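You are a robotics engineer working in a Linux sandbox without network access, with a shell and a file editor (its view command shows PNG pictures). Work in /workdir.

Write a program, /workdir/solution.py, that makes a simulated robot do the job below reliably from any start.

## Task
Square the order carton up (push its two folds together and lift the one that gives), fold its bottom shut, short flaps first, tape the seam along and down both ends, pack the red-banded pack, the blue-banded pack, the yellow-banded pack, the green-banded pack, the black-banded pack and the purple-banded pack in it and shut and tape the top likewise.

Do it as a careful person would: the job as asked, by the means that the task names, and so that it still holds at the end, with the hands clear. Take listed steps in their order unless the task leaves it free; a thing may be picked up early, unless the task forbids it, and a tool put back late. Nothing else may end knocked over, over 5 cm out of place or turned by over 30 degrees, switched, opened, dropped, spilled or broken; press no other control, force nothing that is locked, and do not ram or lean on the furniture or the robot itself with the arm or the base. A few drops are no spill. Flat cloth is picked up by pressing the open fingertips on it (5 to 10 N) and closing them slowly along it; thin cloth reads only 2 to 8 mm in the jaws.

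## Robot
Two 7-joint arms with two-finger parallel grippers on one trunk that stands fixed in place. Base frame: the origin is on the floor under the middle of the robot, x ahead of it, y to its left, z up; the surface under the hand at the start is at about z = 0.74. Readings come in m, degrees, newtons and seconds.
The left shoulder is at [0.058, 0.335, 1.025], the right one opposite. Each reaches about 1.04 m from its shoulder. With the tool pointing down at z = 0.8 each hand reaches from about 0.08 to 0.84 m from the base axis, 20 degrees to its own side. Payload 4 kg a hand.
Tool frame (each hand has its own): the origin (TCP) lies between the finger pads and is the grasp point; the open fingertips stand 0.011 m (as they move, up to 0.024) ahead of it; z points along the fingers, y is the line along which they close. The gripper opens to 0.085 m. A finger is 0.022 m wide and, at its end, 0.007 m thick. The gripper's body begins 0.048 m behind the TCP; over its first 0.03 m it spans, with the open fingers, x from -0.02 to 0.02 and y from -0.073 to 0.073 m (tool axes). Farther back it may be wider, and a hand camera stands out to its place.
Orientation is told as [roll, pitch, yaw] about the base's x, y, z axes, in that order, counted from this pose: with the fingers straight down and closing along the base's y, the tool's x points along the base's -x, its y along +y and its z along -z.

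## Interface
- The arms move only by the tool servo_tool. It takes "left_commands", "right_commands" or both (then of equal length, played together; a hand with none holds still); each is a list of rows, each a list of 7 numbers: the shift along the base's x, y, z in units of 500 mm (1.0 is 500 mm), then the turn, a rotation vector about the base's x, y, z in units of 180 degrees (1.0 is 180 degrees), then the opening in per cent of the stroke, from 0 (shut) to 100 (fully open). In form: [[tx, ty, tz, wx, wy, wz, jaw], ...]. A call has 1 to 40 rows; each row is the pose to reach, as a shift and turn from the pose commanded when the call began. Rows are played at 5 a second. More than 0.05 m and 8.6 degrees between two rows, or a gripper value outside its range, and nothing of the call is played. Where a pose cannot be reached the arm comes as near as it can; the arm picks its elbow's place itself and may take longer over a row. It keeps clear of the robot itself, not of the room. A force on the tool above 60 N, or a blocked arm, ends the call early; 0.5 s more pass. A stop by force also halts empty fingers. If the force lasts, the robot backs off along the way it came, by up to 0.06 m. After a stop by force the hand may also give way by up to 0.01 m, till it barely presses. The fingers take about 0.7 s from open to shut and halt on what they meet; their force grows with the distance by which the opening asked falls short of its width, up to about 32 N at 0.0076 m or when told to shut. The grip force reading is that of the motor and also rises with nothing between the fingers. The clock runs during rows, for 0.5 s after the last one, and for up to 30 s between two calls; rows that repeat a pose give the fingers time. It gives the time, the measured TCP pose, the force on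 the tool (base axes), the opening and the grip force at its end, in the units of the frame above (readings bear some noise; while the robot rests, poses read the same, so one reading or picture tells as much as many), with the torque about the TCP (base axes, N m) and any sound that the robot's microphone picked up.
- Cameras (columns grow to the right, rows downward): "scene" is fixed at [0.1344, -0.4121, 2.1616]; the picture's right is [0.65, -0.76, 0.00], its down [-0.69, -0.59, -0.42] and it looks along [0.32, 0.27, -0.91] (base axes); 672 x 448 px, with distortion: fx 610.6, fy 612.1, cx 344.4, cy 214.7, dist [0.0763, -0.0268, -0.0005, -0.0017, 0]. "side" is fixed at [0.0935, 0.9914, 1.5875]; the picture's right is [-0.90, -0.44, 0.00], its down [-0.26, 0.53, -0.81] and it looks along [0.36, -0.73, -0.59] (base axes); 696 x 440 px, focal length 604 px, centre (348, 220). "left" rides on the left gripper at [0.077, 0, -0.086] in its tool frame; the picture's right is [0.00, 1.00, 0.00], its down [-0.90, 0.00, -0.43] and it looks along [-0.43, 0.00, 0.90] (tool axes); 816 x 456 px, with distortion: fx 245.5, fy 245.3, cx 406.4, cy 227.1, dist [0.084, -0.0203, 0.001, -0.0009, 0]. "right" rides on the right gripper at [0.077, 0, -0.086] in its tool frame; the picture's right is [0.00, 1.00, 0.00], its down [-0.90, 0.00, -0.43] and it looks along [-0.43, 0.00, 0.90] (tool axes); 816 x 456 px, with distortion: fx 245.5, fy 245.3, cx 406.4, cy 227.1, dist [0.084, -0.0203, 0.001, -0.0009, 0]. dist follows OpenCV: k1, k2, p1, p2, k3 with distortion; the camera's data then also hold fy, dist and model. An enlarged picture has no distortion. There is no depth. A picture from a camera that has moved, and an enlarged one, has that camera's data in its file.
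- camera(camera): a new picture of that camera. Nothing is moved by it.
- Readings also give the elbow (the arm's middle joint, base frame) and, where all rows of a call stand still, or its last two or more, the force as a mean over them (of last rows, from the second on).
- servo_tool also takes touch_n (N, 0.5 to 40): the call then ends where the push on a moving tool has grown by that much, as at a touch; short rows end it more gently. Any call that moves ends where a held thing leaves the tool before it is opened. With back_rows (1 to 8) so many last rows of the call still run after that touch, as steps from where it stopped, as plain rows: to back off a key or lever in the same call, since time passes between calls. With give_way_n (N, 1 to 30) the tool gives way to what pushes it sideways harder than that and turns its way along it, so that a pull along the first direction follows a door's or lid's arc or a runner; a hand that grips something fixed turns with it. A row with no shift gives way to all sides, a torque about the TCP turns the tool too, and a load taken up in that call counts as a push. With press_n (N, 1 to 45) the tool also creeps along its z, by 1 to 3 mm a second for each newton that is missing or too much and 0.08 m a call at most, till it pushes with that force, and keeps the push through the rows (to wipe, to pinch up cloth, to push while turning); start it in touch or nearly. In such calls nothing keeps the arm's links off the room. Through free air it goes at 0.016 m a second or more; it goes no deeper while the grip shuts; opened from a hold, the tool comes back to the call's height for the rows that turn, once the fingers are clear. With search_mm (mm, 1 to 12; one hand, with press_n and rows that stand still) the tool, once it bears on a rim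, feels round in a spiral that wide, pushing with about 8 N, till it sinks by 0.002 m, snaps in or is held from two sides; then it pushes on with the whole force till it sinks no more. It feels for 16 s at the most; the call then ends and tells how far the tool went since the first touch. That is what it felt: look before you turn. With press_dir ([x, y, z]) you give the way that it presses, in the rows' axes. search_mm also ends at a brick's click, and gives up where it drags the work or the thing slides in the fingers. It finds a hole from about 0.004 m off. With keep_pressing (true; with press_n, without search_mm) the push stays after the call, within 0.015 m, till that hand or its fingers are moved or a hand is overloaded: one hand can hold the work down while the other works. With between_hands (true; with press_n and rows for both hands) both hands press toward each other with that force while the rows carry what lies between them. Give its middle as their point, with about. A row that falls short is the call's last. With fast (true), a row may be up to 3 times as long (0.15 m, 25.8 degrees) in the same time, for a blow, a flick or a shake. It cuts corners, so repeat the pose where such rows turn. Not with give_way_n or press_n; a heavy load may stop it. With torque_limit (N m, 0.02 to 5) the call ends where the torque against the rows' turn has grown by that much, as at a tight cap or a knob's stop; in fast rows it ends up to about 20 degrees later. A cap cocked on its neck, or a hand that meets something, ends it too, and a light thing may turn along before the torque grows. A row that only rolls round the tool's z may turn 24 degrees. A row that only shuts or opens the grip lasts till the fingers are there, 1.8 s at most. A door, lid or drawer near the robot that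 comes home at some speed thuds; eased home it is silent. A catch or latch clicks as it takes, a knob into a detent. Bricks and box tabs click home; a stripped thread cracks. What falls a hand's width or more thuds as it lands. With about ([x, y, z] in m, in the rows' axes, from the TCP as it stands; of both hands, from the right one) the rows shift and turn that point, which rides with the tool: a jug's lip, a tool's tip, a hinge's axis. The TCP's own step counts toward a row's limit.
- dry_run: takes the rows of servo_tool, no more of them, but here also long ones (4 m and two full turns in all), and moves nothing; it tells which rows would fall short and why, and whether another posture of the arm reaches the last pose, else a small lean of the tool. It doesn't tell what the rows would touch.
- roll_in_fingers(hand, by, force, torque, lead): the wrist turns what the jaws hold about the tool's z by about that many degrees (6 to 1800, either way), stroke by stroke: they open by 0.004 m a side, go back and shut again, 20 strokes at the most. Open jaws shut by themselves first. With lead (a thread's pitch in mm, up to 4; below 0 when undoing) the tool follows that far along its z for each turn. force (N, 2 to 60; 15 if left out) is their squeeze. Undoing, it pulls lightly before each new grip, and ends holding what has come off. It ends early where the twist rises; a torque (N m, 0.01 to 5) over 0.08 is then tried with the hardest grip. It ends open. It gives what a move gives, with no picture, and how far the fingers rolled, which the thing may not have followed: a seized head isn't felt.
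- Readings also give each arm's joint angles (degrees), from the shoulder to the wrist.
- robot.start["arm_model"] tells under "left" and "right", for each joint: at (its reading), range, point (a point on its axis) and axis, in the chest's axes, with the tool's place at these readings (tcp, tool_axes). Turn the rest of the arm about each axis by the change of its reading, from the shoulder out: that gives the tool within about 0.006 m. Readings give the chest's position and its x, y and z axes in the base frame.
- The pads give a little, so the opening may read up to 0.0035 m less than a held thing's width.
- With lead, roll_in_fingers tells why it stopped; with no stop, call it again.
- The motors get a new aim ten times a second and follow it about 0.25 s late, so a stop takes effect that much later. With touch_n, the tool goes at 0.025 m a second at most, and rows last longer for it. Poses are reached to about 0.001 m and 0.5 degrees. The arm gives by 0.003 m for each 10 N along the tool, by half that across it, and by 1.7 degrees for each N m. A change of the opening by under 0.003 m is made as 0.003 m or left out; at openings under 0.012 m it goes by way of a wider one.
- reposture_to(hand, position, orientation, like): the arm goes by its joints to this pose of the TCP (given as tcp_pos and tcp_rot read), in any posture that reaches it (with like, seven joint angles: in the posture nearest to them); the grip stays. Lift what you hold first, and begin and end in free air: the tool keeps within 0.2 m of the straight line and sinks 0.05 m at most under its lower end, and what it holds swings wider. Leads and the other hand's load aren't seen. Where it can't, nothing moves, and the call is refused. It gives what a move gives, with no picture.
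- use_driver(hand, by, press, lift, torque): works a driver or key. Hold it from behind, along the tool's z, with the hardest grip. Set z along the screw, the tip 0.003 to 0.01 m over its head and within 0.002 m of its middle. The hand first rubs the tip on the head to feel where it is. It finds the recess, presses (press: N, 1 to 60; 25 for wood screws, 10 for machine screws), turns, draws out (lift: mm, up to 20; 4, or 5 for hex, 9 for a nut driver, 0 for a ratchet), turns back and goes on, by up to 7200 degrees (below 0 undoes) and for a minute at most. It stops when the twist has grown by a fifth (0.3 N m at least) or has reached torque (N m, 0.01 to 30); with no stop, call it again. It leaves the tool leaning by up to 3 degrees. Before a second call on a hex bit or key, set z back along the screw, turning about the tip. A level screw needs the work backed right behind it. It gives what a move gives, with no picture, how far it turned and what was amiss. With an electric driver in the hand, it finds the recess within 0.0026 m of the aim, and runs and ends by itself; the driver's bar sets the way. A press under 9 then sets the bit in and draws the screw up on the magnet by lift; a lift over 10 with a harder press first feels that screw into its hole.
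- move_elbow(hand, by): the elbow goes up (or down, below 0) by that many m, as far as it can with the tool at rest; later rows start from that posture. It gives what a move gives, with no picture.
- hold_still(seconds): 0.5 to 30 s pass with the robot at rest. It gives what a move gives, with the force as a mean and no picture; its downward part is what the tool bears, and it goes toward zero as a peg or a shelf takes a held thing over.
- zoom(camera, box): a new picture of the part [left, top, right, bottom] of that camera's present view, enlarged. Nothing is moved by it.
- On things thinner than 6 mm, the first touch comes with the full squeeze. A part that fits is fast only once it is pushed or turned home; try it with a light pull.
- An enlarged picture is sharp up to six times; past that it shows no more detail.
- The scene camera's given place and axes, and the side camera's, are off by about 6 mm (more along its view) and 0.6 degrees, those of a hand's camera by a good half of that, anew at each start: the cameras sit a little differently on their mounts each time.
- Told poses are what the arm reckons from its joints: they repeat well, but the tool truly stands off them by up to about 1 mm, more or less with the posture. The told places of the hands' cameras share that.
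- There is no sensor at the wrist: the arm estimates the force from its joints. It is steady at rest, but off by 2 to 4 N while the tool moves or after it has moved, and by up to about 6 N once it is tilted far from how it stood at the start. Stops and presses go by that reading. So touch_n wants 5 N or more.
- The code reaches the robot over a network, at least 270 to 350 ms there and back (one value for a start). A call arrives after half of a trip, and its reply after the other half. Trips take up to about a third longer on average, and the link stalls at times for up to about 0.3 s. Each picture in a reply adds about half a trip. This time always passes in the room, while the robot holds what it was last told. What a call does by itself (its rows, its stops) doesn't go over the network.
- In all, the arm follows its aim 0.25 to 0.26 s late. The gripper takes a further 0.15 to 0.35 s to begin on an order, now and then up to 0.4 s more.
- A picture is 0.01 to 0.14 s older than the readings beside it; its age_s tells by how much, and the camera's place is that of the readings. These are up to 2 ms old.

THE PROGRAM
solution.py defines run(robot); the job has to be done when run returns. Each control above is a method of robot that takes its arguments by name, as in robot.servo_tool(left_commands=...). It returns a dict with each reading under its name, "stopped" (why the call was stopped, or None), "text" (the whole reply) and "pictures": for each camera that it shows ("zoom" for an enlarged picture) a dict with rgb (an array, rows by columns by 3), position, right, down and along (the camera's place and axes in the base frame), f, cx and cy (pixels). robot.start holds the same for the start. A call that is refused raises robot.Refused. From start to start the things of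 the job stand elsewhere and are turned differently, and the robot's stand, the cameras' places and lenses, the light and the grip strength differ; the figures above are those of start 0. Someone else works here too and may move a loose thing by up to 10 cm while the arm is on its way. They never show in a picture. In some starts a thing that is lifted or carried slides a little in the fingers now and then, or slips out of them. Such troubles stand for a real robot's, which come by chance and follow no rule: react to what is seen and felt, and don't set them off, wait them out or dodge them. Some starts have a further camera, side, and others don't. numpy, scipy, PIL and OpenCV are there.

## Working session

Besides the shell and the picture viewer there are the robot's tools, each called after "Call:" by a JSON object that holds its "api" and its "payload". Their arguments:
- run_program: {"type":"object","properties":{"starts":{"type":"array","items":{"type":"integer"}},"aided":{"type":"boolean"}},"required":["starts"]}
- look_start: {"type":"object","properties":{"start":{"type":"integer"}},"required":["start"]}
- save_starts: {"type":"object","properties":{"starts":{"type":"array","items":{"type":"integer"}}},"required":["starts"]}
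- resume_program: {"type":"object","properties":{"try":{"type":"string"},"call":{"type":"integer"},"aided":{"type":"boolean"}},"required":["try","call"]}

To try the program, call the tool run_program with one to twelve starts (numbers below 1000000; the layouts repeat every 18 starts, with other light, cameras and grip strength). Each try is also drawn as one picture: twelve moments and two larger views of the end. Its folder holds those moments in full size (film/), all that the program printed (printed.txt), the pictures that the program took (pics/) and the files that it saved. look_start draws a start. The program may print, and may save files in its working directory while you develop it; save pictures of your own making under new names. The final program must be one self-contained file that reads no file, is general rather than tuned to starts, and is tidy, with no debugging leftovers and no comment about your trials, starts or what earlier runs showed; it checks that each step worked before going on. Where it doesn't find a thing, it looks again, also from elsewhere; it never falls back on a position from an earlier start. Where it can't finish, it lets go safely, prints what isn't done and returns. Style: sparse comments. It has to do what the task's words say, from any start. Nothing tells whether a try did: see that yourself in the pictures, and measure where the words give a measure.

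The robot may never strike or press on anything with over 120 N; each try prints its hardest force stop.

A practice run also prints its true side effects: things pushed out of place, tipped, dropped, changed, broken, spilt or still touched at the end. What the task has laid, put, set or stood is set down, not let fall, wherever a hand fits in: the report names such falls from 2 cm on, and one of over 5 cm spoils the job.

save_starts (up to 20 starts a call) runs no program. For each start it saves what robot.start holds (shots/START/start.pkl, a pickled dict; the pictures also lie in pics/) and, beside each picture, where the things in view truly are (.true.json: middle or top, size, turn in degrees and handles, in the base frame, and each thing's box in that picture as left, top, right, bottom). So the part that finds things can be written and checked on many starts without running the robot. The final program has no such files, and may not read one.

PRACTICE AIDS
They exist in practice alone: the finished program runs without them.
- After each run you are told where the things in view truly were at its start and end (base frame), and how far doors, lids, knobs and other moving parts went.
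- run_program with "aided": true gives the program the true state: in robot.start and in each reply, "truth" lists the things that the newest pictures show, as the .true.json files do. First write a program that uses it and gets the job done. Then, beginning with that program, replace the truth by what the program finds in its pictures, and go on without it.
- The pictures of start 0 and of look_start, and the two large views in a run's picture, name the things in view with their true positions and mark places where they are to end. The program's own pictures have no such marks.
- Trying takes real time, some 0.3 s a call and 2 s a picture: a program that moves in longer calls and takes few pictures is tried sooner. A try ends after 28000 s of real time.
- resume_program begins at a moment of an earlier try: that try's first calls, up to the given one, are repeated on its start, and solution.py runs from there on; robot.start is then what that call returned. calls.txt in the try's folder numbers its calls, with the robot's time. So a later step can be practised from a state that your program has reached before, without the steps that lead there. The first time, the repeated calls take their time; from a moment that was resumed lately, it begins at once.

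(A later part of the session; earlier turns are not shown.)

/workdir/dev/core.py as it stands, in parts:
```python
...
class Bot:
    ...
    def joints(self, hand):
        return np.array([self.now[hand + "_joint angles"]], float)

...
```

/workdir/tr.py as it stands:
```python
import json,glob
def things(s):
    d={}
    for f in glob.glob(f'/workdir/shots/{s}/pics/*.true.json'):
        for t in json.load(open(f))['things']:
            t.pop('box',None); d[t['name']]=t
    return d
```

```bash
cd /workdir; cat dev/job.py; cat dev/dbg.py
```

```text
def viewpoint(eye, target, camera):
    """Waypoint from which the camera has the target in the part of its picture that the fingers leave free."""
    R = pointing(target - eye, camera) @ rot(Y, 10)
    return eye - R @ EYE, R, 100


class Job:
    def __init__(self, robot):
        self.bot = Bot(robot)
        self.faults = Trouble, robot.Refused
        self.gain = {h: white_gain(robot.start["pictures"][h]) for h in SIDE}
        self.fix = {h: np.zeros(6) for h in SIDE}
        self.table = self.spot = self.leaflet = self.carton = self.gun_home = None
        self.seen, self.retrying = {}, False

    def view(self, hand):
        picture = self.bot.robot.camera(camera=hand)["pictures"][hand]
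        return View(picture, self.fix[hand], self.gain[hand]).without_fingers(self.bot.width(hand) / 0.00085)

    def look(self, hand, target, distance=0.26, cameras=(X,)):
        back = unit((self.bot.arm[hand].points[1] - target) * V(1, 1, 0))
        options = [[viewpoint(target + far * unit(Z + slope * back), target, camera)]
                   for far in (distance, distance + 0.2) for slope in (0, 0.25, 0.5, 0.9) for camera in cameras]
        self.bot.reach(hand, self.bot.easiest(hand, options))
        return self.view(hand)

    def expect(self, carton):
        self.carton, self.bot.things = carton, [thing for thing in (self.leaflet, carton) if thing]
        return carton

    def survey(self):
        """Finds the table's edges, how the hands' cameras sit, and the things on the table."""
        bot = self.bot
        views = [(h, self.view(h)) for h in SIDE]
        front, right = table_edges([v for _, v in views])
        bot.wall = right + 0.025
        self.table = V(front + 0.22, right + 0.62, TABLE)
        for h, side in SIDE.items():
            for eye, target, camera in ((V(0.52, 0.38, 1.14), V(0.6, 0.2, TABLE), Y), (V(0.62, 0.28, 1.18), V(0.7, 0.3, TABLE), X),
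                                        (V(0.52, 0.14, 1.1), V(0.56, 0.18, TABLE), X - 0.5 * Y)):
                bot.reach(h, viewpoint(*(V(1, side, 1) * v for v in (eye, target, camera))))
                views.append((h, self.view(h)))
            bot.park(h)
        self.fix = mount_errors(views)
        for name in LOOSE:
            spread = 0.16 if name == "flat carton" else (0.35, 0.65)
            self.seen[name] = best_of(locate_loose(name, v, self.table, spread) for _, v in views)
        self.leaflet = Leaflet(*best_of(locate(v, leaflet_outline, self.table + 0.22 * X, (0.1, 0.2), range(-24, 25, 4))
                                        for _, v in views))
        self.expect(None)
        x = np.clip(0.585, front + 0.12, self.leaflet.place[0] - 0.19)
        self.spot = V(x, np.interp(x, (0.54, 0.585), (0.08, 0.03)), TABLE)

    def hand_for(self, place):
        """The hand on that side; the other one makes way."""
        hand = "left" if place[1] > self.spot[1] else "right"
        self.bot.park(OTHER[hand])
        return hand

    def search(self, name):
        """Looks all over the table for a thing."""
        fits = [self.seen[name]._replace(score=0)]
        targets = [V(x, y, TABLE) for x in (0.45, 0.72) for y in (-0.42, -0.2, 0.25, 0.48)]
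        for target in sorted(targets, key=lambda p: norm(p - fits[0].place)):
            with suppress(*self.faults):
                fits.append(locate_loose(name, self.look(self.hand_for(target), target, 0.42), target, 0.3))
            if fits[-1].score > 0.55:
                break
        self.seen[name] = best_of(fits)

    def find(self, name):
        """A close look at a thing where it was last seen, and else wherever it lies."""
        for _ in range(3):
            last = self.seen[name]
            axis = rot(Z, last.yaw) @ X
            target = last.place + (0.07 * axis if name == "tape gun" else 0)
            view = self.look(self.hand_for(last.place), target, 0.4 if name == "flat carton" else 0.25, (axis, X))
            fit = locate_loose(name, view, last.place, 0.2)
            if fit.score < 0.45:
                self.search(name)
                require(self.seen[name].score > 0.3, "the %s is not in sight" % name)
                continue
            self.seen[name] = fit
            if norm(fit.place - last.place) < 0.05:
                return fit
        raise Trouble("the %s cannot be made out" % name)

    def confirm(self, name, hand):
        last = self.seen[name]
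        fit = locate(self.view(hand), LOOSE[name][0], last.place, 0.01, [last.yaw])
        require(fit.score > 0.22 and same_pose(fit, last), "the %s has moved" % name)

    def find_carton(self, hand="right"):
        """Returns the view in which it was found."""
        c = self.carton
        for h, distance in ((hand, 0.26), (hand, 0.33), (OTHER[hand], 0.3)):
            self.bot.park(OTHER[h])
            view = self.look(h, c.at(h=c.reach), distance)
            fit = c.locate(view)
            if fit.score > 0.45:
                self.expect(c.moved(fit.place, fit.yaw))
                return view
        raise Trouble("the carton does not stand as it should")

    def square(self):
        bot = self.bot
        tube = Carton(self.spot - 0.02 * Y, 0, TABLE + 2 * HALF_WIDE + SKIN, 0, HALF_TUBE - SKIN)
        flat = self.seen["flat carton"]
        if flat.score < 0.45 or self.retrying:
            self.expect(None)
            flat = self.find("flat carton")
        for _ in range(4):
            ways = squaring(flat, tube)
            for h in SIDE:
                bot.reach(h, sum(ways[h], []))
            fits = [locate_loose("flat carton", self.view(h), flat.place, 0.12) for h in SIDE]
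            before, flat = flat, Fit(*(np.mean(v, 0) for v in zip(*fits))) if same_pose(*fits) else best_of(fits)
            self.seen["flat carton"] = flat
            require(flat.score > 0.45, "the flat carton is not under the hands")
            if same_pose(flat, before, 0.02):
                break
        ways = squaring(flat, tube)
        for stage, speed in enumerate((0.1, 0.1, 0.04, 0.025, 0.06)):
            bot.move(speed, hold=2, **{h: ways[h][stage] for h in SIDE})
            show(bot, 'sq')
        self.expect(tube)
        for stage, speed, hold in zip(ways["right"][-4:], (0.05, 0.05, 0.015, 0.15), (35, 3, 3, 0)):
            bot.move(speed, hold=hold, right=stage)
            show(bot, 'sq')
        self.find_carton()

    def turn(self, goal, rising, half, grip, camera, slants, offset=0.0):
        """A quarter turn of the carton; rising and camera are given along its t, n and z."""
        self.find_carton()
        c = self.carton
        axes = V(c.t, c.n, Z)
        quarter_turn(self.bot, c.moved(c.at(offset), c.yaw), goal, rising @ axes, half, grip, camera @ axes, slants)
        self.expect(goal)
        try:
            self.find_carton("left" if goal.reach else "right")
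        except Trouble:
            self.carton = c
            raise

    def stand_up(self):
        self.turn(Carton(self.spot, 10, BOTTOM_UP), -Y, (HALF_TUBE, HALF_LONG + SKIN, HALF_WIDE + SKIN),
                  (0.03, 0.03), Z, dict.fromkeys(SIDE, (38, -30)), 0.005)

    def tip_on_end(self):
        self.turn(Carton(self.spot, 85, TABLE + 2 * HALF_LONG + SKIN, 0), X, (HALF_LONG + SKIN, HALF_WIDE + SKIN, HALF_TALL),
                  (0.04, 0.06), -X, {"left": (-38, -38), "right": (35, -35)})

    def stand_upright(self):
        self.turn(Carton(self.spot, 85, UPRIGHT), X, (HALF_TALL, HALF_WIDE + SKIN, HALF_LONG + SKIN),
                  (-0.005, 0.055), -X, {"left": (-35, -38), "right": (-15, -38)})

    def line_up(self):
        """Brings the open carton to where both arms reach it well."""
        yaw = 48 if self.carton.top[2] > UPRIGHT else np.interp(self.spot[0], (0.54, 0.585), (64, 57))
        for _ in range(3):
            self.find_carton("left")
            c = self.carton
            goal = c.moved(self.spot, yaw)
            if same_pose(c, goal, 0.02, 6):
                return
            slide_by_flap(self.bot, c, goal)
            self.expect(goal)
        raise Trouble("the carton does not stay in place")

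    def fold(self):
        c = self.carton
        fold_flaps(self.bot, c)
        self.expect(Carton(c.top, c.yaw, c.top[2], SPRUNG))

    def hold_shut(self):
        """The left hand presses both long flaps down."""
        bot, c = self.bot, self.carton
        bot.elbow_out["left"] = ELBOW_OUT
        try:
            bot.reach("left", [astride(c, 0.1), astride(c, -0.012), astride(c, 0.03), beside(c, 0.03), beside(c, -0.012)])
        finally:
            bot.elbow_out["left"] = ELBOW_IN
        for _ in range(3):
            show(bot, 'over', view='left')
            bot.move(0.08, hold=2, left=[astride(c, 0.1), astride(c, 0.015), astride(c, -0.012)])
            show(bot, 'astride')
            fit = locate(self.view("left"), lid_outline, c.at(h=SKIN), 0.05, c.yaw + np.arange(-12, 13, 4))
            require(fit.score > 0.25, "the flaps do not lie shut")
            before, c = c, self.expect(c.moved(fit.place, fit.yaw))
            if fit.score > 0.5 and same_pose(c, before, 0.011):
                return
            self.let_up(0.1)
        raise Trouble("the flaps do not lie shut")

    def let_up(self, by):
        p, R, _ = self.bot.aim["left"]
        self.bot.move(0.12, left=[(p + 0.008 * Z, R, 100), (p + by * Z, R, 100)])

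    def drag_gun(self, goal):
        bot, gun = self.bot, self.seen["tape gun"]
        way = (gun, 60, 0.12), (gun, 60, 0), (goal, 0, 0.002), (goal, 60, 0.12)
        path = bot.easiest("right", [[gun_grasp(*w, slant, camera) for w in way] for slant in (10, -10) for camera in (X, -X)])
        bot.reach("right", path)
        self.confirm("tape gun", "right")
        bot.pick("right", path[1], HANDLE_WIDTHS, [])
        self.gun_home = self.gun_home or gun
        bot.move(0.06, 20, right=path[2])
        bot.grip("right", 60)
        bot.move(right=path[3])
        self.seen["tape gun"] = goal
        return self.find("tape gun")

    def take_gun(self, gun, stand):
        bot = self.bot
        bot.reach("right", [gun_grasp(gun, 60, 0.12), gun_grasp(gun, 60)] + gun_lift(gun))
        self.confirm("tape gun", "right")
        place, axes = gun_in_hand()
        bot.pick("right", gun_grasp(gun, 60), HANDLE_WIDTHS, [(*(place + axes @ middle), radius) for middle, radius in GUN_BALLS])
        bot.way_back["right"] = gun_lift(stand)[::-1] + [gun_grasp(stand, 0), gun_grasp(stand, 60, 0.12)]
        self.gun_home, self.seen["tape gun"] = self.gun_home or gun, stand
        bot.move(0.12, right=gun_lift(gun))

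    def run_tape(self):
        bot, c = self.bot, self.carton
        sight, onto, first, second, off = tape_strokes(c, gun_in_hand())
        bot.reach("right", sight + onto + first, first[-1:] + second + off)
        bot.move(0.08, hold=3, right=sight)
        free = bot.force("right")[2]
        roller = locate_roller(self.view("left"), bot.pose("right"))
        require(roller.score > 0.35 and abs(roller.yaw) < 12, "the tape gun has shifted in the fingers")
        sight, onto, first, second, off = tape_strokes(c, gun_in_hand(roller.place[0], roller.yaw))
        bot.move(0.1, right=onto[:2])
        bot.move(0.02, hold=2, right=onto[2])
        show(bot, 'stick')
        bot.move(0.05, 25, hold=3, right=first[:-1])
        show(bot, 'top %.1f' % (bot.force("right")[2] - free))
        lack = np.clip((TAPE_PRESS - bot.force("right")[2] + free) / 1700, -0.003, 0.005)
        sight, onto, first, second, off = tape_strokes(c, gun_in_hand(roller.place[0] - lack, roller.yaw))
        bot.move(0.05, 25, hold=2, right=first[-2:])
        show(bot, 'mid %.1f' % (bot.force("right")[2] - free), view='left')
        bot.ease("right", second + off)
        self.let_up(0.04)
        bot.move(0.12, left=beside(c, 0.03))
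        bot.move(0.05, left=beside(c, -0.012))
        bot.move(0.045, 25, hold=1, right=second[:-2])
        show(bot, 'second')
        bot.move(0.03, hold=1, right=second[-2])
        bot.move(0.04, hold=1, right=second[-1])
        show(bot, 'far')
        bot.move(0.08, right=off)
        show(bot, 'off')
        bot.shift(0.1, left=0.08 * Z)

    def tape_holds(self):
        bot, c, views = self.bot, self.carton, []
        for h, side in SIDE.items():
            edge = c.at(side * HALF_LONG)
            options = [[viewpoint(edge + 0.22 * unit(side * c.t + up * Z - aside * c.n), edge, camera)]
                       for aside in (0.3, 1) for up in (1.2, 2) for camera in (-side * c.t, side * c.t, c.n)]
            bot.reach(h, bot.easiest(h, options))
            views.append(self.view(h))
        return taped(c, views)

    def tape(self):
        bot, gun = self.bot, self.find("tape gun")
        home = self.gun_home or gun
        stand = home._replace(place=V(max(home.place[0], 0.505), *home.place[1:]))
        taking = [gun_grasp(gun, 60, 0.12), gun_grasp(gun, 60)]
        if gun.place[0] < 0.495 or min(bot.clearance(taking), bot.comfort("right", taking + gun_lift(gun))) < 3:
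            gun = self.drag_gun(stand)
        self.hold_shut()
        c = self.carton
        try:
            self.expect(Carton(c.top, c.yaw, c.top[2], 0))
            self.take_gun(gun, stand)
            self.run_tape()
            bot.lay_back("right")
            require(self.tape_holds(), "the tape does not cover the seam and both ends")
        except self.faults:
            self.expect(c)
            raise

    def fetch(self, hand, name):
        """Moves a pack that cannot be taken from above to a free place nearby."""
        bot, fit = self.bot, self.seen[name]
        axis = rot(Z, fit.yaw) @ X
        places = grid(V(self.spot[0] + 0.04, 0.33 * SIDE[hand], fit.place[2]), X, Y, (0.06, 0.1), 0.02).reshape(-1, 3)
        body = places[:, None] + V(-0.07, 0, 0.07)[:, None] * axis
        others = np.array([f.place + x * rot(Z, f.yaw)[:, 0] for k, f in self.seen.items() if k not in (name, "flat carton")
                           for x in ((-0.04, 0.05, 0.13, 0.22) if k == "tape gun" else (-0.07, 0, 0.07))])
        gaps = np.minimum(norm(body[:, :, None] - others).min(2), self.carton.distance(body)).min(1)
        goal = places[np.argmax(np.minimum(gaps, 0.1) - 0.05 * norm(places - fit.place))]
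        options = []
        for lean in (10, 20, 30, 38):
            for toward in (-X, unit((fit.place - self.carton.top) * V(1, 1, 0))):
                for camera in (axis, -axis):
                    R = leaning(toward, lean, camera)
                    grip = -0.02 * axis - (0.004 + 0.022 * abs(R[2, 1])) * R[:, 2]
                    options.append([(fit.place + grip - 0.08 * R[:, 2], R, 82), (fit.place + grip, R, 82),
                                    (fit.place + grip - 0.07 * R[:, 2], R, 0), (goal + grip + 0.06 * Z, R, 0),
                                    (goal + grip, R, 0), (goal + grip - 0.08 * R[:, 2], R, 82)])
        path = bot.easiest(hand, options)
        bot.reach(hand, path)
        self.confirm(name, hand)
        bot.pick(hand, path[1], PACK_WIDTHS, PACK_BALLS)
< truncated lines 308-315 >
...ot] + " pack"
        for _ in range(3):
            fit = self.find(name)
            hand, axis = self.hand_for(fit.place), rot(Z, fit.yaw) @ X
            grasp = [pack_grasp(fit.place, axis, jaw, up=up) for jaw, up in ((82, 0.08), (82, 0), (0, 0.07), (0, 0.27))]
            grasp[-1] = bot.arm[hand].drawn_in(grasp[-1])
            if bot.clearance(grasp[:3]) > -15 and bot.comfort(hand, grasp) > 10:
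                break
            self.fetch(hand, name)
        sign = max((1, -1), key=lambda s: bot.comfort(hand, grasp, sum(stowing(c, slot, s)[:2], [])))
        bot.reach(hand, grasp, sum(stowing(c, slot, sign)[:2], []))
        self.confirm(name, hand)
        bot.pick(hand, grasp[1], PACK_WIDTHS, PACK_BALLS)
        bot.way_back[hand] = [grasp[3], grasp[2], pack_grasp(fit.place, axis, 0), grasp[0]]
        bot.move(0.15, **{hand: grasp[2:]})
        return hand, sign

    def stow(self, slot):
        bot, c = self.bot, self.carton
        hand, sign = self.take_pack(slot)
        bot.reach(hand, sum(stowing(c, slot, sign)[:2], []))
        view = self.view(hand)
        held = locate_held(view, PACKS[slot], bot.pose(hand))
        require(held.score > 0.3 and norm(held.place) < 0.02, "the pack has shifted in the fingers")
        require(same_pose(c.locate(view), c, 0.035), "the carton has moved")
        lower, leave, out = stowing(c, slot, sign, held.place)
        bot.move(0.08, **{hand: lower[:-1]})
        bot.move(0.025, touch=20, **{hand: lower[-1]})
        show(bot, 'down', [hand])
        bot.load[hand] = []
        bot.grip(hand, leave[0][2])
        bot.move(0.06, **{hand: leave[1:3]})
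        if leave[3:]:
            bot.move(0.04, **{hand: leave[3:5]})
        bot.move(0.12, **{hand: leave[5:] + [out]})
        return hand

    def packed(self, slot, hand="right"):
        view = self.find_carton(hand)
        return band_inside(self.carton, view, slot) is not None

    def pack(self, slot):
        if not (self.retrying and self.packed(slot) and slot != 4):
            require(self.packed(slot, self.stow(slot)), "the %s pack is not in the carton" % PACKS[slot])
        del self.seen[PACKS[slot] + " pack"]

    def return_gun(self):
        if self.gun_home and not same_pose(self.find("tape gun"), self.gun_home, 0.025, 12):
            require(same_pose(self.drag_gun(self.gun_home), self.gun_home, 0.03, 15), "the tape gun is not in its place")
        for h in SIDE:
            self.bot.park(h)

    def withdraw(self):
        """Raises the hands, lays back what they hold and parks them."""
        bot, c = self.bot, self.carton
        height = c.top[2] + c.reach + 0.05 if c else TABLE + 0.2
        hands = sorted(SIDE, key=lambda h: not bot.load[h])
        for h in hands:
            with suppress(*self.faults):
                bot.rise(h, height + max([ball[2] for ball in bot.load[h]], default=0) * 1.5)
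        for h in hands:
            for _ in range(2):
                with suppress(*self.faults):
                    if bot.load[h]:
                        bot.lay_back(h)
            with suppress(*self.faults):
                if not bot.load[h]:
                    bot.park(h)

    def attempt(self, step):
        for self.retrying in range(5):
            try:
                step()
                return True
            except self.faults as trouble:
                print(trouble)
                show(self.bot, trouble)
                self.withdraw()
            if any(self.bot.load.values()):
                break
        return False

    def steps(self):
        return [("look over the table", self.survey), ("square the carton", self.square), ("stand it bottom up", self.stand_up),
                ("line it up", self.line_up), ("fold the bottom", self.fold), ("tape the bottom", self.tape),
                ("tip it on its end", self.tip_on_end), ("stand it upright", self.stand_upright), ("line it up", self.line_up),
                *(("pack the %s-banded pack" % colour, partial(self.pack, slot)) for slot, colour in enumerate(PACKS)),
                ("line it up", self.line_up), ("fold the top", self.fold), ("tape the top", self.tape),
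                ("put the tape gun back", self.return_gun)]


def run(robot):
    job = Job(robot)
    steps = job.steps()
    while steps and job.attempt(steps[0][1]):
        steps.pop(0)
    if len(steps) > 1 and job.attempt(job.return_gun):
        steps.pop()
    print("Not done: " + "; ".join(name for name, _ in steps) if steps else "Done.")


# ---- dev only
import json, sys
from PIL import Image
np.set_printoptions(precision=4, suppress=True, linewidth=200)
AM={'left': {'at': [-17.77, 29.33, -52.24, 82.73, 23.1, 79.15, 144.84], 'range': [[-175.0, 175.0], [-126.0, 126.0], [-175.0, 175.0], [2.0, 145.0], [-175.0, 175.0], [-117.0, 117.0], [-175.0, 175.0]], 'point': [[0.06, 0.33, -0.1284], [0.0584, 0.3351, 0.0], [0.1545, 0.3726, 0.1834], [0.2497, 0.399, 0.3693], [0.414, 0.276, 0.3327], [0.4989, 0.2158, 0.3129], [0.4988, 0.2153, 0.1454]], 'axis': [[0.0, 0.0, -1.0], [-0.3052, 0.9523, 0.0], [0.4664, 0.1495, 0.8718], [0.4694, 0.7935, -0.3872], [0.8027, -0.5662, -0.1873], [0.5761, 0.8174, -0.002], [-0.0003, -0.0022, -1.0]], 'slides': [False, False, False, False, False, False, False], 'tcp': [0.4987, 0.215, 0.0034], 'tool_axes': [[-1.0, 0.0004, 0.0003], [0.0004, 1.0, -0.0022], [-0.0003, -0.0022, -1.0]]}, 'right': {'at': [-28.53, 33.15, -68.18, 84.94, 30.73, 82.55, 139.75], 'range': [[-175.0, 175.0], [-126.0, 126.0], [-175.0, 175.0], [2.0, 145.0], [-175.0, 175.0], [-117.0, 117.0], [-175.0, 175.0]], 'point': [[0.06, -0.33, -0.1284], [0.0574, -0.3347, 0.0], [0.1555, -0.3953, 0.1761], [0.2533, -0.4458, 0.3555], [0.4078, -0.3077, 0.3319], [0.4878, -0.2396, 0.3183], [0.4877, -0.2392, 0.1508]], 'axis': [[0.0, 0.0, 1.0], [0.4777, 0.8785, 0.0], [-0.4805, 0.2612, -0.8372], [-0.5053, 0.6978, 0.5077], [-0.7564, -0.6413, 0.1286], [-0.6466, 0.7628, 0.0012], [-0.0001, -0.0017, 1.0]], 'slides':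 [False, False, False, False, False, False, False], 'tcp': [0.4877, -0.239, 0.0088], 'tool_axes': [[-1.0, -0.0007, -0.0001], [-0.0007, 1.0, 0.0017], [0.0001, 0.0017, -1.0]]}}
class Wrap:
    def __init__(s, robot):
        s.r=robot; s.truth={}; s.Refused=robot.Refused; s.n=0; s.log=[]; s.qq=None
        st=dict(robot.start); s.take(st)
        if 'left_tcp_pos' not in st: st.update(s.hold_still(seconds=0.5))
        s.resumed=st['t']>0.1
        if 'arm_model' not in st or s.resumed: st['arm_model']=AM
        s.start=st
    def take(s,r):
        for t in r.get('truth',[]) or []:
            k=t['name']; o=s.truth.get(k); s.truth[k]=t
            if o and ('pack' in k or 'gun' in k or k=='order carton') and norm(V(*o['centre'])-t['centre'])>0.012 and (t['centre'][2]<0.9 or k=='order carton'): log('    moved #%d'%(s.n+1),k[:8],t['centre'],t.get('yaw'),t.get('tilt'))
        for p in (r.get('pictures') or {}).values(): s.pic=p
        return r
    def __getattr__(s,k):
        def f(**a):
            try: r=s.take(getattr(s.r,k)(**a)); s.n+=1
            except s.Refused as e: log('  refused',k,str(e)[:150]); raise
            if 'left_tcp_pos' in r:
                ex=[l[:130] for l in r['text'].split('\n') if not l.startswith(('t:','left_','right_','chest','truth','stops so','hardest','heard: rip')) and 'joints allow' not in l and l.strip()]
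                if ex and k!='hold_still': log('  #%d %s'%(s.n,k[:5]),*[e.split('; the comm')[0] for e in ex])
                if k=='move_elbow': log('  elbow',a['hand'],round(a['by'],3),np.round(r[a['hand']+'_joint angles']).astype(int))
                if k=='reposture_to': log('  swing',a['hand'],np.round(r[a['hand']+'_joint angles']).astype(int),'off',int(abs(V(*a['like'])-r[a['hand']+'_joint angles']).max()))
                s.qq={h:r[h+'_joint angles'] for h in SIDE}
            s.log.append(s.qq); json.dump(s.log,open('joints.json','w'))
            return r
        return f
    def where(s):
        import traceback; f=traceback.extract_stack()[-3]; return '%s:%d'%(f.name,f.lineno)
def setup(robot):
    w=Wrap(robot)
    if 'left' not in w.start.get('pictures',{}) or 'right' not in w.start['pictures']: w.start['pictures']={h:{'rgb':np.full((2,2,3),200)} for h in SIDE}
    j=Job(w); b=j.bot
    if w.resumed:
        b.aim={h:(*b.pose(h),min(100,b.width(h)/0.00085) if b.now[h+'_gripper_force']<8 else 0) for h in SIDE}
    return j
LOG=[]
def log(*a):
    LOG.append(' '.join(map(str,a))); open('log.txt','a').write(LOG[-1]+'\n')
def show(b,tag,hands=SIDE,view=None):
    if isinstance(tag,Exception):
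        import traceback; log('TROUBLE',str(tag)[:200],' '.join('%s:%d'%(f.name,f.lineno) for f in traceback.extract_tb(tag.__traceback__)[1:5])); tag='at'; pic(b,'scene','t%03d'%(b.robot.n+1))
    if view: J.view(view)
    log(tag,'#%d'%b.robot.n,b.heard.replace('heard: ',''),*[f"| {h[0]} {np.round(b.pose(h)[0]*1000).astype(int)} F{b.force(h)} w{b.width(h)*1000:.0f}" for h in hands])
def savepic(p,name):
    Image.fromarray(p['rgb']).save(name+'.png')
    json.dump({a:(b.tolist() if hasattr(b,'tolist') else b) for a,b in p.items() if a!='rgb'},open(name+'.json','w'))
def pic(b,cam,name): savepic(b.robot.camera(camera=cam)['pictures'][cam],name)
def zoom_at(b,cam,P,half,name):
    c=b.robot.camera(camera=cam)['pictures'][cam]; d=P-c['position']; z=d@c['along']; u=V(c['cx']+c['f']*(d@c['right'])/z,c['cy']+c['f']*(d@c['down'])/z); r=c['f']*half/z
    H,W=c['rgb'].shape[:2]
    savepic(b.robot.zoom(camera=cam,box=[int(v) for v in (max(0,u[0]-r*1.5),max(0,u[1]-r),min(W,u[0]+r*1.5),min(H,u[1]+r))])['pictures']['zoom'],name)
def state(b,tag='',new=True):
    if new: return
    T=b.robot.truth; c=T.get('order carton',{})
    log('  C',tag,'#%d'%b.robot.n,T.get('order carton inside',{}).get('top'),c.get('yaw'),c.get('tilt'),' '.join(''.join(w[0] for w in k.split()[2:])+'=%.0f'%v['now'] for k,v in sorted(T.items()) if 'now' in v and 'carton' in k and abs(v['now'])>0.6 and not k.endswith(('back wall','right wall'))))
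def why(b,hand,path):
    A=b.arm[hand]; q=A.postures(path[0]); out=[]
    ms=[b.foresee(hand,q,path[:k])[0].max() for k in range(1,len(path)+1)]; bad=[k for k,m in enumerate(ms) if m<3]; out.append('bad %d/%d'%(bad[0],len(ms)) if bad else 'path %d'%ms[-1])
    if bad: return out[0]
    for way in free_ways(b.aim[hand],path[0],SIDE[hand])[:2]:
        q=b.joints(hand); w={}
        for i,pose in enumerate(filled([b.aim[hand]]+way)):
            q2,miss=A.solve(q,pose)
            for k,v in zip(['slack','jump','miss','wall','mast','other','table']+list('ABCDEFGHIJK'),[A.slack(q2)[0],40-abs(q2-q).max(),50-2e4*miss[0],*b.room(hand,q2)[:,0]]):
                if v<w.get(k,(10,))[0]: w[k]=(int(v),i)+((q2[0].round().astype(int).tolist(),) if k=='slack' else ())
            q=q2
        out.append('| %s of %d then %d'%(w,i,b.foresee(hand,q,path)[0][0]))
    return ' '.join(out)
_reach=Bot.reach
def reach(b,hand,path,*a,**k):
    try: return _reach(b,hand,path,*a,**k)
    except Trouble as e:
        if str(e).endswith('no clear way'): raise Trouble('%s at %s: %s'%(e,b.robot.where(),why(b,hand,path if isinstance(path,list) else [path]))) from None
        raise
Bot.reach=reach
import pickle,base64
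_view=Job.view
def view(j,hand):
    v=_view(j,hand); w=j.bot.robot; b=j.bot
    Image.fromarray(w.pic['rgb']).save('v%03d.png'%w.n)
    pickle.dump(dict(pic={k:x for k,x in w.pic.items() if k!='rgb'},hand=hand,fix=j.fix[hand],gain=j.gain[hand],jaw=b.width(hand)/0.00085,truth=w.truth,pose=b.pose(hand),carton=j.carton and vars(j.carton),by=sys._getframe(1).f_code.co_name+' '+sys._getframe(2).f_code.co_name),open('v%03d.pkl'%w.n,'wb'))
    if hand=='left' and b.load['right'] and 'red tape gun' in w.truth:
        p,R=b.pose('right'); g=w.truth['red tape gun']; log('   gun',(1000*R.T@(V(*g['handles'][0])-p)).round(),g['tilt'])
    if b.load[hand]:
        p,R=b.pose(hand)
        for k,t in w.truth.items():
            if 'pack' in k and norm(V(*t['centre'])-p)<0.06: log('   held #%d'%w.n,k[:5],(1000*R.T@(V(*t['centre'])-p)).round(),t['tilt'])
    return v
_locate=locate
def locate(view,outline,near,spread,*a,**k):
    f=_locate(view,outline,near,spread,*a,**k); T=W.truth if W else {}; fr=sys._getframe(1); who=fr.f_code.co_name; t=None
    try:
        if who in('locate_loose','confirm'): nm=fr.f_locals['name']; who=who[0]+':'+nm.split()['pack' not in nm and 'flat' not in nm]
        else: nm=''
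        if 'gun' in nm: g=T['red tape gun']; t=V(*g['handles'][0]),g['yaw'],360
        if 'pack' in nm: g=T[nm.replace(' ','-banded ')]; t=V(*g['centre']),g['yaw']-90,360
        if 'flat' in nm: g=T['order carton']; t=V(*g['centre'])+rot(Z,g['yaw'])@X*0.09,g['yaw']+90,180
        if who in('locate','hold_shut'): g=T['order carton']; t=(V(*g['centre'])+T['order carton back wall']['centre'])/2,g['yaw']+90,180
    except KeyError: pass
    if not any(x.name in('survey',) for x in __import__('traceback').extract_stack()):
        log('   see #%d'%W.n,who.replace('locate_',''),f.place[:2].round(3),'%.0f/%.1f (%d)'%(f.yaw,f.skew,100*f.score),*(('err',(1000*(f.place-t[0])[:2]).round(1),'%.1f'%wrap(f.yaw-t[1],t[2])) if t else ()))
        if who in('locate','hold_shut') and T: state(W.bot,new=False)
    return f
W=None; STATE=None; STOP=99
def dump(j,i):
    d={k:(vars(v) if isinstance(v,Carton) else tuple(v) if isinstance(v,Fit) else {a:tuple(x) if isinstance(x,Fit) else x for a,x in v.items()} if isinstance(v,dict) else v) for k,v in vars(j).items() if k not in('bot','faults')}
    open('state%d.txt'%i,'w').write(base64.b64encode(pickle.dumps((i,j.bot.robot.n,j.bot.wall,j.bot.robot.start['arm_model'],d),2)).decode())
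def restore(j):
    i,j.bot.robot.n,j.bot.wall,am,d=pickle.loads(base64.b64decode(STATE))
    st=j.bot.now; j.bot.arm={h:Arm(am[h],V(*st['chest position']),np.array(st['chest axes'])) for h in SIDE}
    for k,v in d.items():
        if k=='carton' and v: c=Carton((0,0),0,0); vars(c).update(v); v=c
        elif k=='leaflet': v=Leaflet(*v)
        elif k=='seen': v={a:Fit(*x) for a,x in v.items()}
        elif isinstance(v,tuple) and len(v)==4: v=Fit(*v)
        setattr(j,k,v)
    j.bot.things=[t for t in (j.leaflet,j.carton) if t]
    return i
def exp(j,first):
    marks=[]
    try:
        for i,(name,step) in list(enumerate(j.steps()))[first:STOP]:
            if i: dump(j,i)
            marks.append('%d@%d'%(i,j.bot.robot.n)); log('== %d %s #%d t%.0f'%(i,name,j.bot.robot.n,j.bot.now['t']))
            if not j.attempt(step): log('GAVE UP'); _print('GAVE UP',name); return
            if i==0: log('   wall %.3f'%j.bot.wall,'spot',j.spot[:2],'scores',*[int(100*f.score) for f in (j.leaflet,*j.seen.values())])
        dump(j,i+1); log('END')
    finally: _print(marks[-1],'troubles',sum(l.startswith('TROUBLE') for l in LOG))
_print=print
def run(robot):
    global W,J,print
    print=lambda *a:None
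    Job.view=view; J=j=setup(robot); W=j.bot.robot; W.bot=j.bot
    exp(j,restore(j) if STATE else 0)
```

```bash
cd /workdir; sed -n 303,318p dev/job.py; ls runs | tail -14
```

```text
                                    (goal + grip, R, 0), (goal + grip - 0.08 * R[:, 2], R, 82)])
        path = bot.easiest(hand, options)
        bot.reach(hand, path)
        self.confirm(name, hand)
        bot.pick(hand, path[1], PACK_WIDTHS, PACK_BALLS)
        bot.way_back[hand] = path[3:]
        bot.move(0.12, **{hand: path[2:4]})
        self.seen[name] = fit._replace(place=goal)
        bot.lay_back(hand)

    def take_pack(self, slot):
        """Returns the hand that holds the pack, and which way round it is to lie."""
        bot, c, name = self.bot, self.carton, PACKS[slot] + " pack"
        for _ in range(3):
            fit = self.find(name)
            hand, axis = self.hand_for(fit.place), rot(Z, fit.yaw) @ X
057_start3
057_start36
058_start3
059_start3
060_start19
060_start22
060_start25
060_start28
060_start33
060_start36
061_start19
061_start22
061_start25
061_start36
```

```bash
cd /workdir; cat dev/sh.py; for r in runs/061*; do echo $r; grep -c . $r/log.txt; grep "TROUBLE\|^== " $r/log.txt | cut -c1-150 | grep -B1 TROUBLE; done
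```

```text
for f in ('core','see','steps'): exec(compile(open(f'/workdir/dev/{f}.py').read(),f'/workdir/dev/{f}.py','exec'))
import pickle,sys,json,glob
sys.path.insert(0,'/workdir')
from tr import things
from PIL import Image
np.set_printoptions(precision=3,suppress=True,linewidth=200)
def shot(s): return pickle.load(open(f'/workdir/shots/{s}/start.pkl','rb'))
def tile(ims,cols,name='m'):
    ims=[np.nan_to_num(i).clip(0,255).astype(np.uint8) for i in ims]; ims=[np.dstack([i]*3) if i.ndim==2 else i for i in ims]
    h=max(i.shape[0] for i in ims); w=max(i.shape[1] for i in ims); W=np.zeros((h*-(-len(ims)//cols),w*cols,3),np.uint8)
    for k,i in enumerate(ims): W[k//cols*h:k//cols*h+i.shape[0],k%cols*w:k%cols*w+i.shape[1]]=i
    Image.fromarray(W).save(f'/workdir/pics/{name}.png')
def loadpic(f):
    d=json.load(open(f[:-4]+'.json')); d['rgb']=np.array(Image.open(f).convert('RGB')); return d
def vload(run,n):
    f=glob.glob(f'/workdir/runs/{run}*')[0]+'/v%03d'%n; d=pickle.load(open(f+'.pkl','rb')); p=dict(d['pic']); p['rgb']=np.array(Image.open(f+'.png').convert('RGB'))
    v=View(p,d['fix'],d['gain']).without_fingers(d['jaw']); v.raw=p['rgb']; v.d=d; v.T=d['truth']
    v.c=None
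    if d['carton']: v.c=Carton((0,0),0,0); vars(v.c).update(d['carton'])
    return v
def true_carton(v):
    g=v.T['order carton']; m=(V(*g['centre'])+v.T['order carton back wall']['centre'])/2
    return v.c.moved(m,v.c.yaw+wrap(g['yaw']+90-v.c.yaw,180))
def draw(im,v,P,col,r=1):
    for u in v.project(np.asarray(P).reshape(-1,3)):
        if np.isfinite(u).all(): cv2.circle(im,tuple(int(round(x)) for x in u),r,col,-1)
    return im
runs/061_start19
307
== 6 tip it on its end #155 t481
TROUBLE stopped in row 15 (right hand): the arm was blocked tip_on_end:1254 turn:1241 quarter_turn:911 reach:1594
--
== 11 pack the yellow-banded pack #256 t748
TROUBLE the left hand lost its load pack:1460 stow:1437 reach:1594 reach:420
--
== 17 tape the top #412 t1151
TROUBLE the tape gun has shifted in the fingers tape:1380 run_tape:1334 require:34
runs/061_start22
298
== 13 pack the black-banded pack #257 t777
TROUBLE the black pack cannot be made out pack:1460 stow:1436 take_pack:1419 find:1190
== 14 pack the purple-banded pack #342 t1034
TROUBLE the purple pack cannot be made out pack:1460 stow:1436 take_pack:1419 find:1190
runs/061_start25
321
== 9 pack the red-banded pack #186 t584
TROUBLE the red pack cannot be made out pack:1460 stow:1436 take_pack:1419 find:1190
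--
== 11 pack the yellow-banded pack #262 t772
TROUBLE the yellow pack cannot be made out pack:1460 stow:1436 take_pack:1419 find:1190
TROUBLE the yellow pack cannot be made out pack:1460 stow:1436 take_pack:1419 find:1190
runs/061_start36
229
```

```bash
cd /workdir; sed -n '/^== 6/,/^== 8/p' runs/061_start19/log.txt | cut -c1-170; sed -n 156,166p runs/061_start19/calls.txt | cut -c1-150; python3 -c "
import json
J=json.load(open('runs/061_start19/joints.json'))
for i in range(155,166): print(i+1,J[i])
"; grep wall runs/061_start19/log.txt | head -1; ls runs/061_start19 | grep '^t'
```

```text
== 6 tip it on its end #155 t481
   see #158 locate [0.549 0.075] 50/0.0 (73) err [ 1.3 -1.3] 0.4
  C  #158 [0.545, 0.078, 0.961] -40.0 90 bbf=90 btf=1 fbf=90 lbf=90 lw=88 rbf=90
  elbow left 0.02 [-40  12 -46  95   9  78  -8]
  elbow right 0.009 [ 38  37 -24  42  23  97 -53]
  #162 servo the right upper arm leant on something, up to 28 N stopped in row 15 (right hand): the arm was blocked
TROUBLE stopped in row 15 (right hand): the arm was blocked tip_on_end:1254 turn:1241 quarter_turn:911 reach:1594
at #163  | l [601 221 954] F[-3.4 -0.3  0.4] w51 | r [ 427    8 1051] F[-3.   1.4 -1. ] w51
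   see #171 locate [0.549 0.074] 50/0.0 (73) err [ 1.2 -1.6] 0.4
  C  #171 [0.545, 0.078, 0.961] -40.0 90 bbf=90 btf=1 fbf=90 ftf=1 lbf=90 lw=88 rbf=90
  elbow right 0.016 [ 36  38 -29  42  26  98 -54]
  elbow right 0.009 [ 41  36 -17  42  18  96 -51]
pre #176  | l [602 221 954] F[-3.1 -0.2  1.2] w51 | r [434 -21 954] F[-1.9  2.7 -1.2] w51
pre #177  | l [602 221 954] F[-3.1 -0.2  1.2] w51 | r [434 -21 954] F[-1.9  2.7 -1.2] w51
squeeze 9.0 #179  | l [583 200 914] F[1.7 7.  0.7] w52 | r [454   4 915] F[-7.8 -5.7 -0.9] w52
    moved #180 order ca [0.582, -0.018, 0.866] 86.0 89
turned #180  | l [615 187 918] F[-0.8  7.2 -0.2] w51 | r [595 -45 917] F[-3.1 -7.  -1.3] w52
    moved #181 order ca [0.581, -0.018, 0.853] 85.0 88
   see #184 locate [0.546 0.073] 84/0.0 (70) err [-42.8  -0.2] 88.8
  C  #184 [0.651, 0.068, 0.857] 85.0 88 bbf=90 btf=1 fbf=90 lbf=90 lw=88 rbf=90
== 7 stand it upright #184 t565
   see #186 locate [0.544 0.071] 86/0.0 (72) err [-44.8  -2. ] -89.3
  C  #186 [0.651, 0.068, 0.857] 85.0 88 bbf=90 btf=1 fbf=90 lbf=90 lw=88 rbf=90
pre #189  | l [549 218 948] F[-1.7 -0.1  0.1] w51 | r [533 -74 949] F[-2.5  0.3 -1.9] w51
pre #190  | l [549 218 948] F[-1.7 -0.1  0.1] w51 | r [533 -74 949] F[-2.5  0.3 -1.9] w51
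squeeze 9.2 #192  | l [548 189 908] F[-0.9  9.3 -0.5] w52 | r [537 -44 910] F[-2.3 -8.3 -0.1] w52
    moved #193 order ca [0.538, -0.016, 0.821] 174.0 90
turned #193  | l [609 187 873] F[-3.7  6.7  0.8] w52 | r [592 -46 873] F[-2.1 -6.2 -1. ] w50
  elbow right -0.065 [-28  56 -53  92 -15  36 -88]
  elbow left -0.037 [-32  59 -40  72 -19  68 -71]
   see #199 locate [0.544 0.075] 84/2.1 (64) err [-1.2 -0.8] 0.2
  C  #199 [0.548, 0.076, 0.748] 174.0 90 bbf=90 btf=1 fbf=90 lbf=90 lw=88 rbf=90
== 8 line it up #199 t612
156 489.7 s servo_tool
157 492.5 s servo_tool
158 492.8 s camera
159 496.1 s move_elbow
160 500.4 s servo_tool
161 502.6 s move_elbow
162 507.3 s servo_tool
163 507.7 s camera
164 509.4 s servo_tool
165 511.0 s servo_tool
166 512.4 s servo_tool
156 {'left': [-55.0, 19.8, -71.8, 94.3, 19.1, 80.0, -19.6], 'right': [-12.5, 60.1, -57.1, 39.3, 2.6, 93.3, 19.5]}
157 {'left': [-55.0, 19.8, -71.8, 94.3, 19.1, 80.1, -19.5], 'right': [36.5, 38.1, -30.5, 41.6, 27.1, 98.0, -55.3]}
158 {'left': [-55.0, 19.8, -71.8, 94.3, 19.1, 80.1, -19.5], 'right': [36.5, 38.1, -30.5, 41.6, 27.1, 98.0, -55.3]}
159 {'left': [-39.6, 11.7, -46.1, 94.6, 8.7, 77.5, -8.0], 'right': [36.4, 38.1, -30.5, 41.6, 27.0, 98.0, -55.2]}
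160 {'left': [-43.3, 78.3, -51.3, 73.1, -34.9, 76.0, 33.2], 'right': [36.4, 38.0, -30.5, 41.7, 27.0, 97.9, -55.2]}
161 {'left': [-43.4, 78.2, -51.3, 73.3, -34.9, 75.7, 33.2], 'right': [38.5, 37.1, -23.9, 42.0, 22.6, 97.0, -53.4]}
162 {'left': [-43.4, 78.1, -51.3, 73.5, -34.9, 75.7, 33.2], 'right': [-41.3, 62.9, -85.2, 124.1, -60.9, 6.2, 44.6]}
163 {'left': [-43.4, 78.1, -51.3, 73.5, -34.9, 75.7, 33.2], 'right': [-41.3, 62.9, -85.2, 124.1, -60.9, 6.2, 44.6]}
164 {'left': [-43.4, 78.2, -51.3, 73.5, -34.9, 75.7, 33.2], 'right': [-41.3, 63.0, -85.3, 124.2, -60.9, 6.0, 44.6]}
165 {'left': [-44.2, 72.0, -53.3, 74.5, -37.5, 76.5, 28.7], 'right': [-41.3, 63.0, -85.3, 124.2, -60.9, 6.0, 44.6]}
166 {'left': [-44.2, 72.1, -53.3, 74.5, -37.5, 76.6, 28.8], 'right': [-41.3, 63.0, -85.3, 124.2, -60.9, 6.0, 44.6]}
   wall -0.600 spot [0.544  0.0756] scores 73 74 76 60 61 57 78 54 95
t163.json
t163.png
t267.json
t267.png
t436.json
t436.png
```

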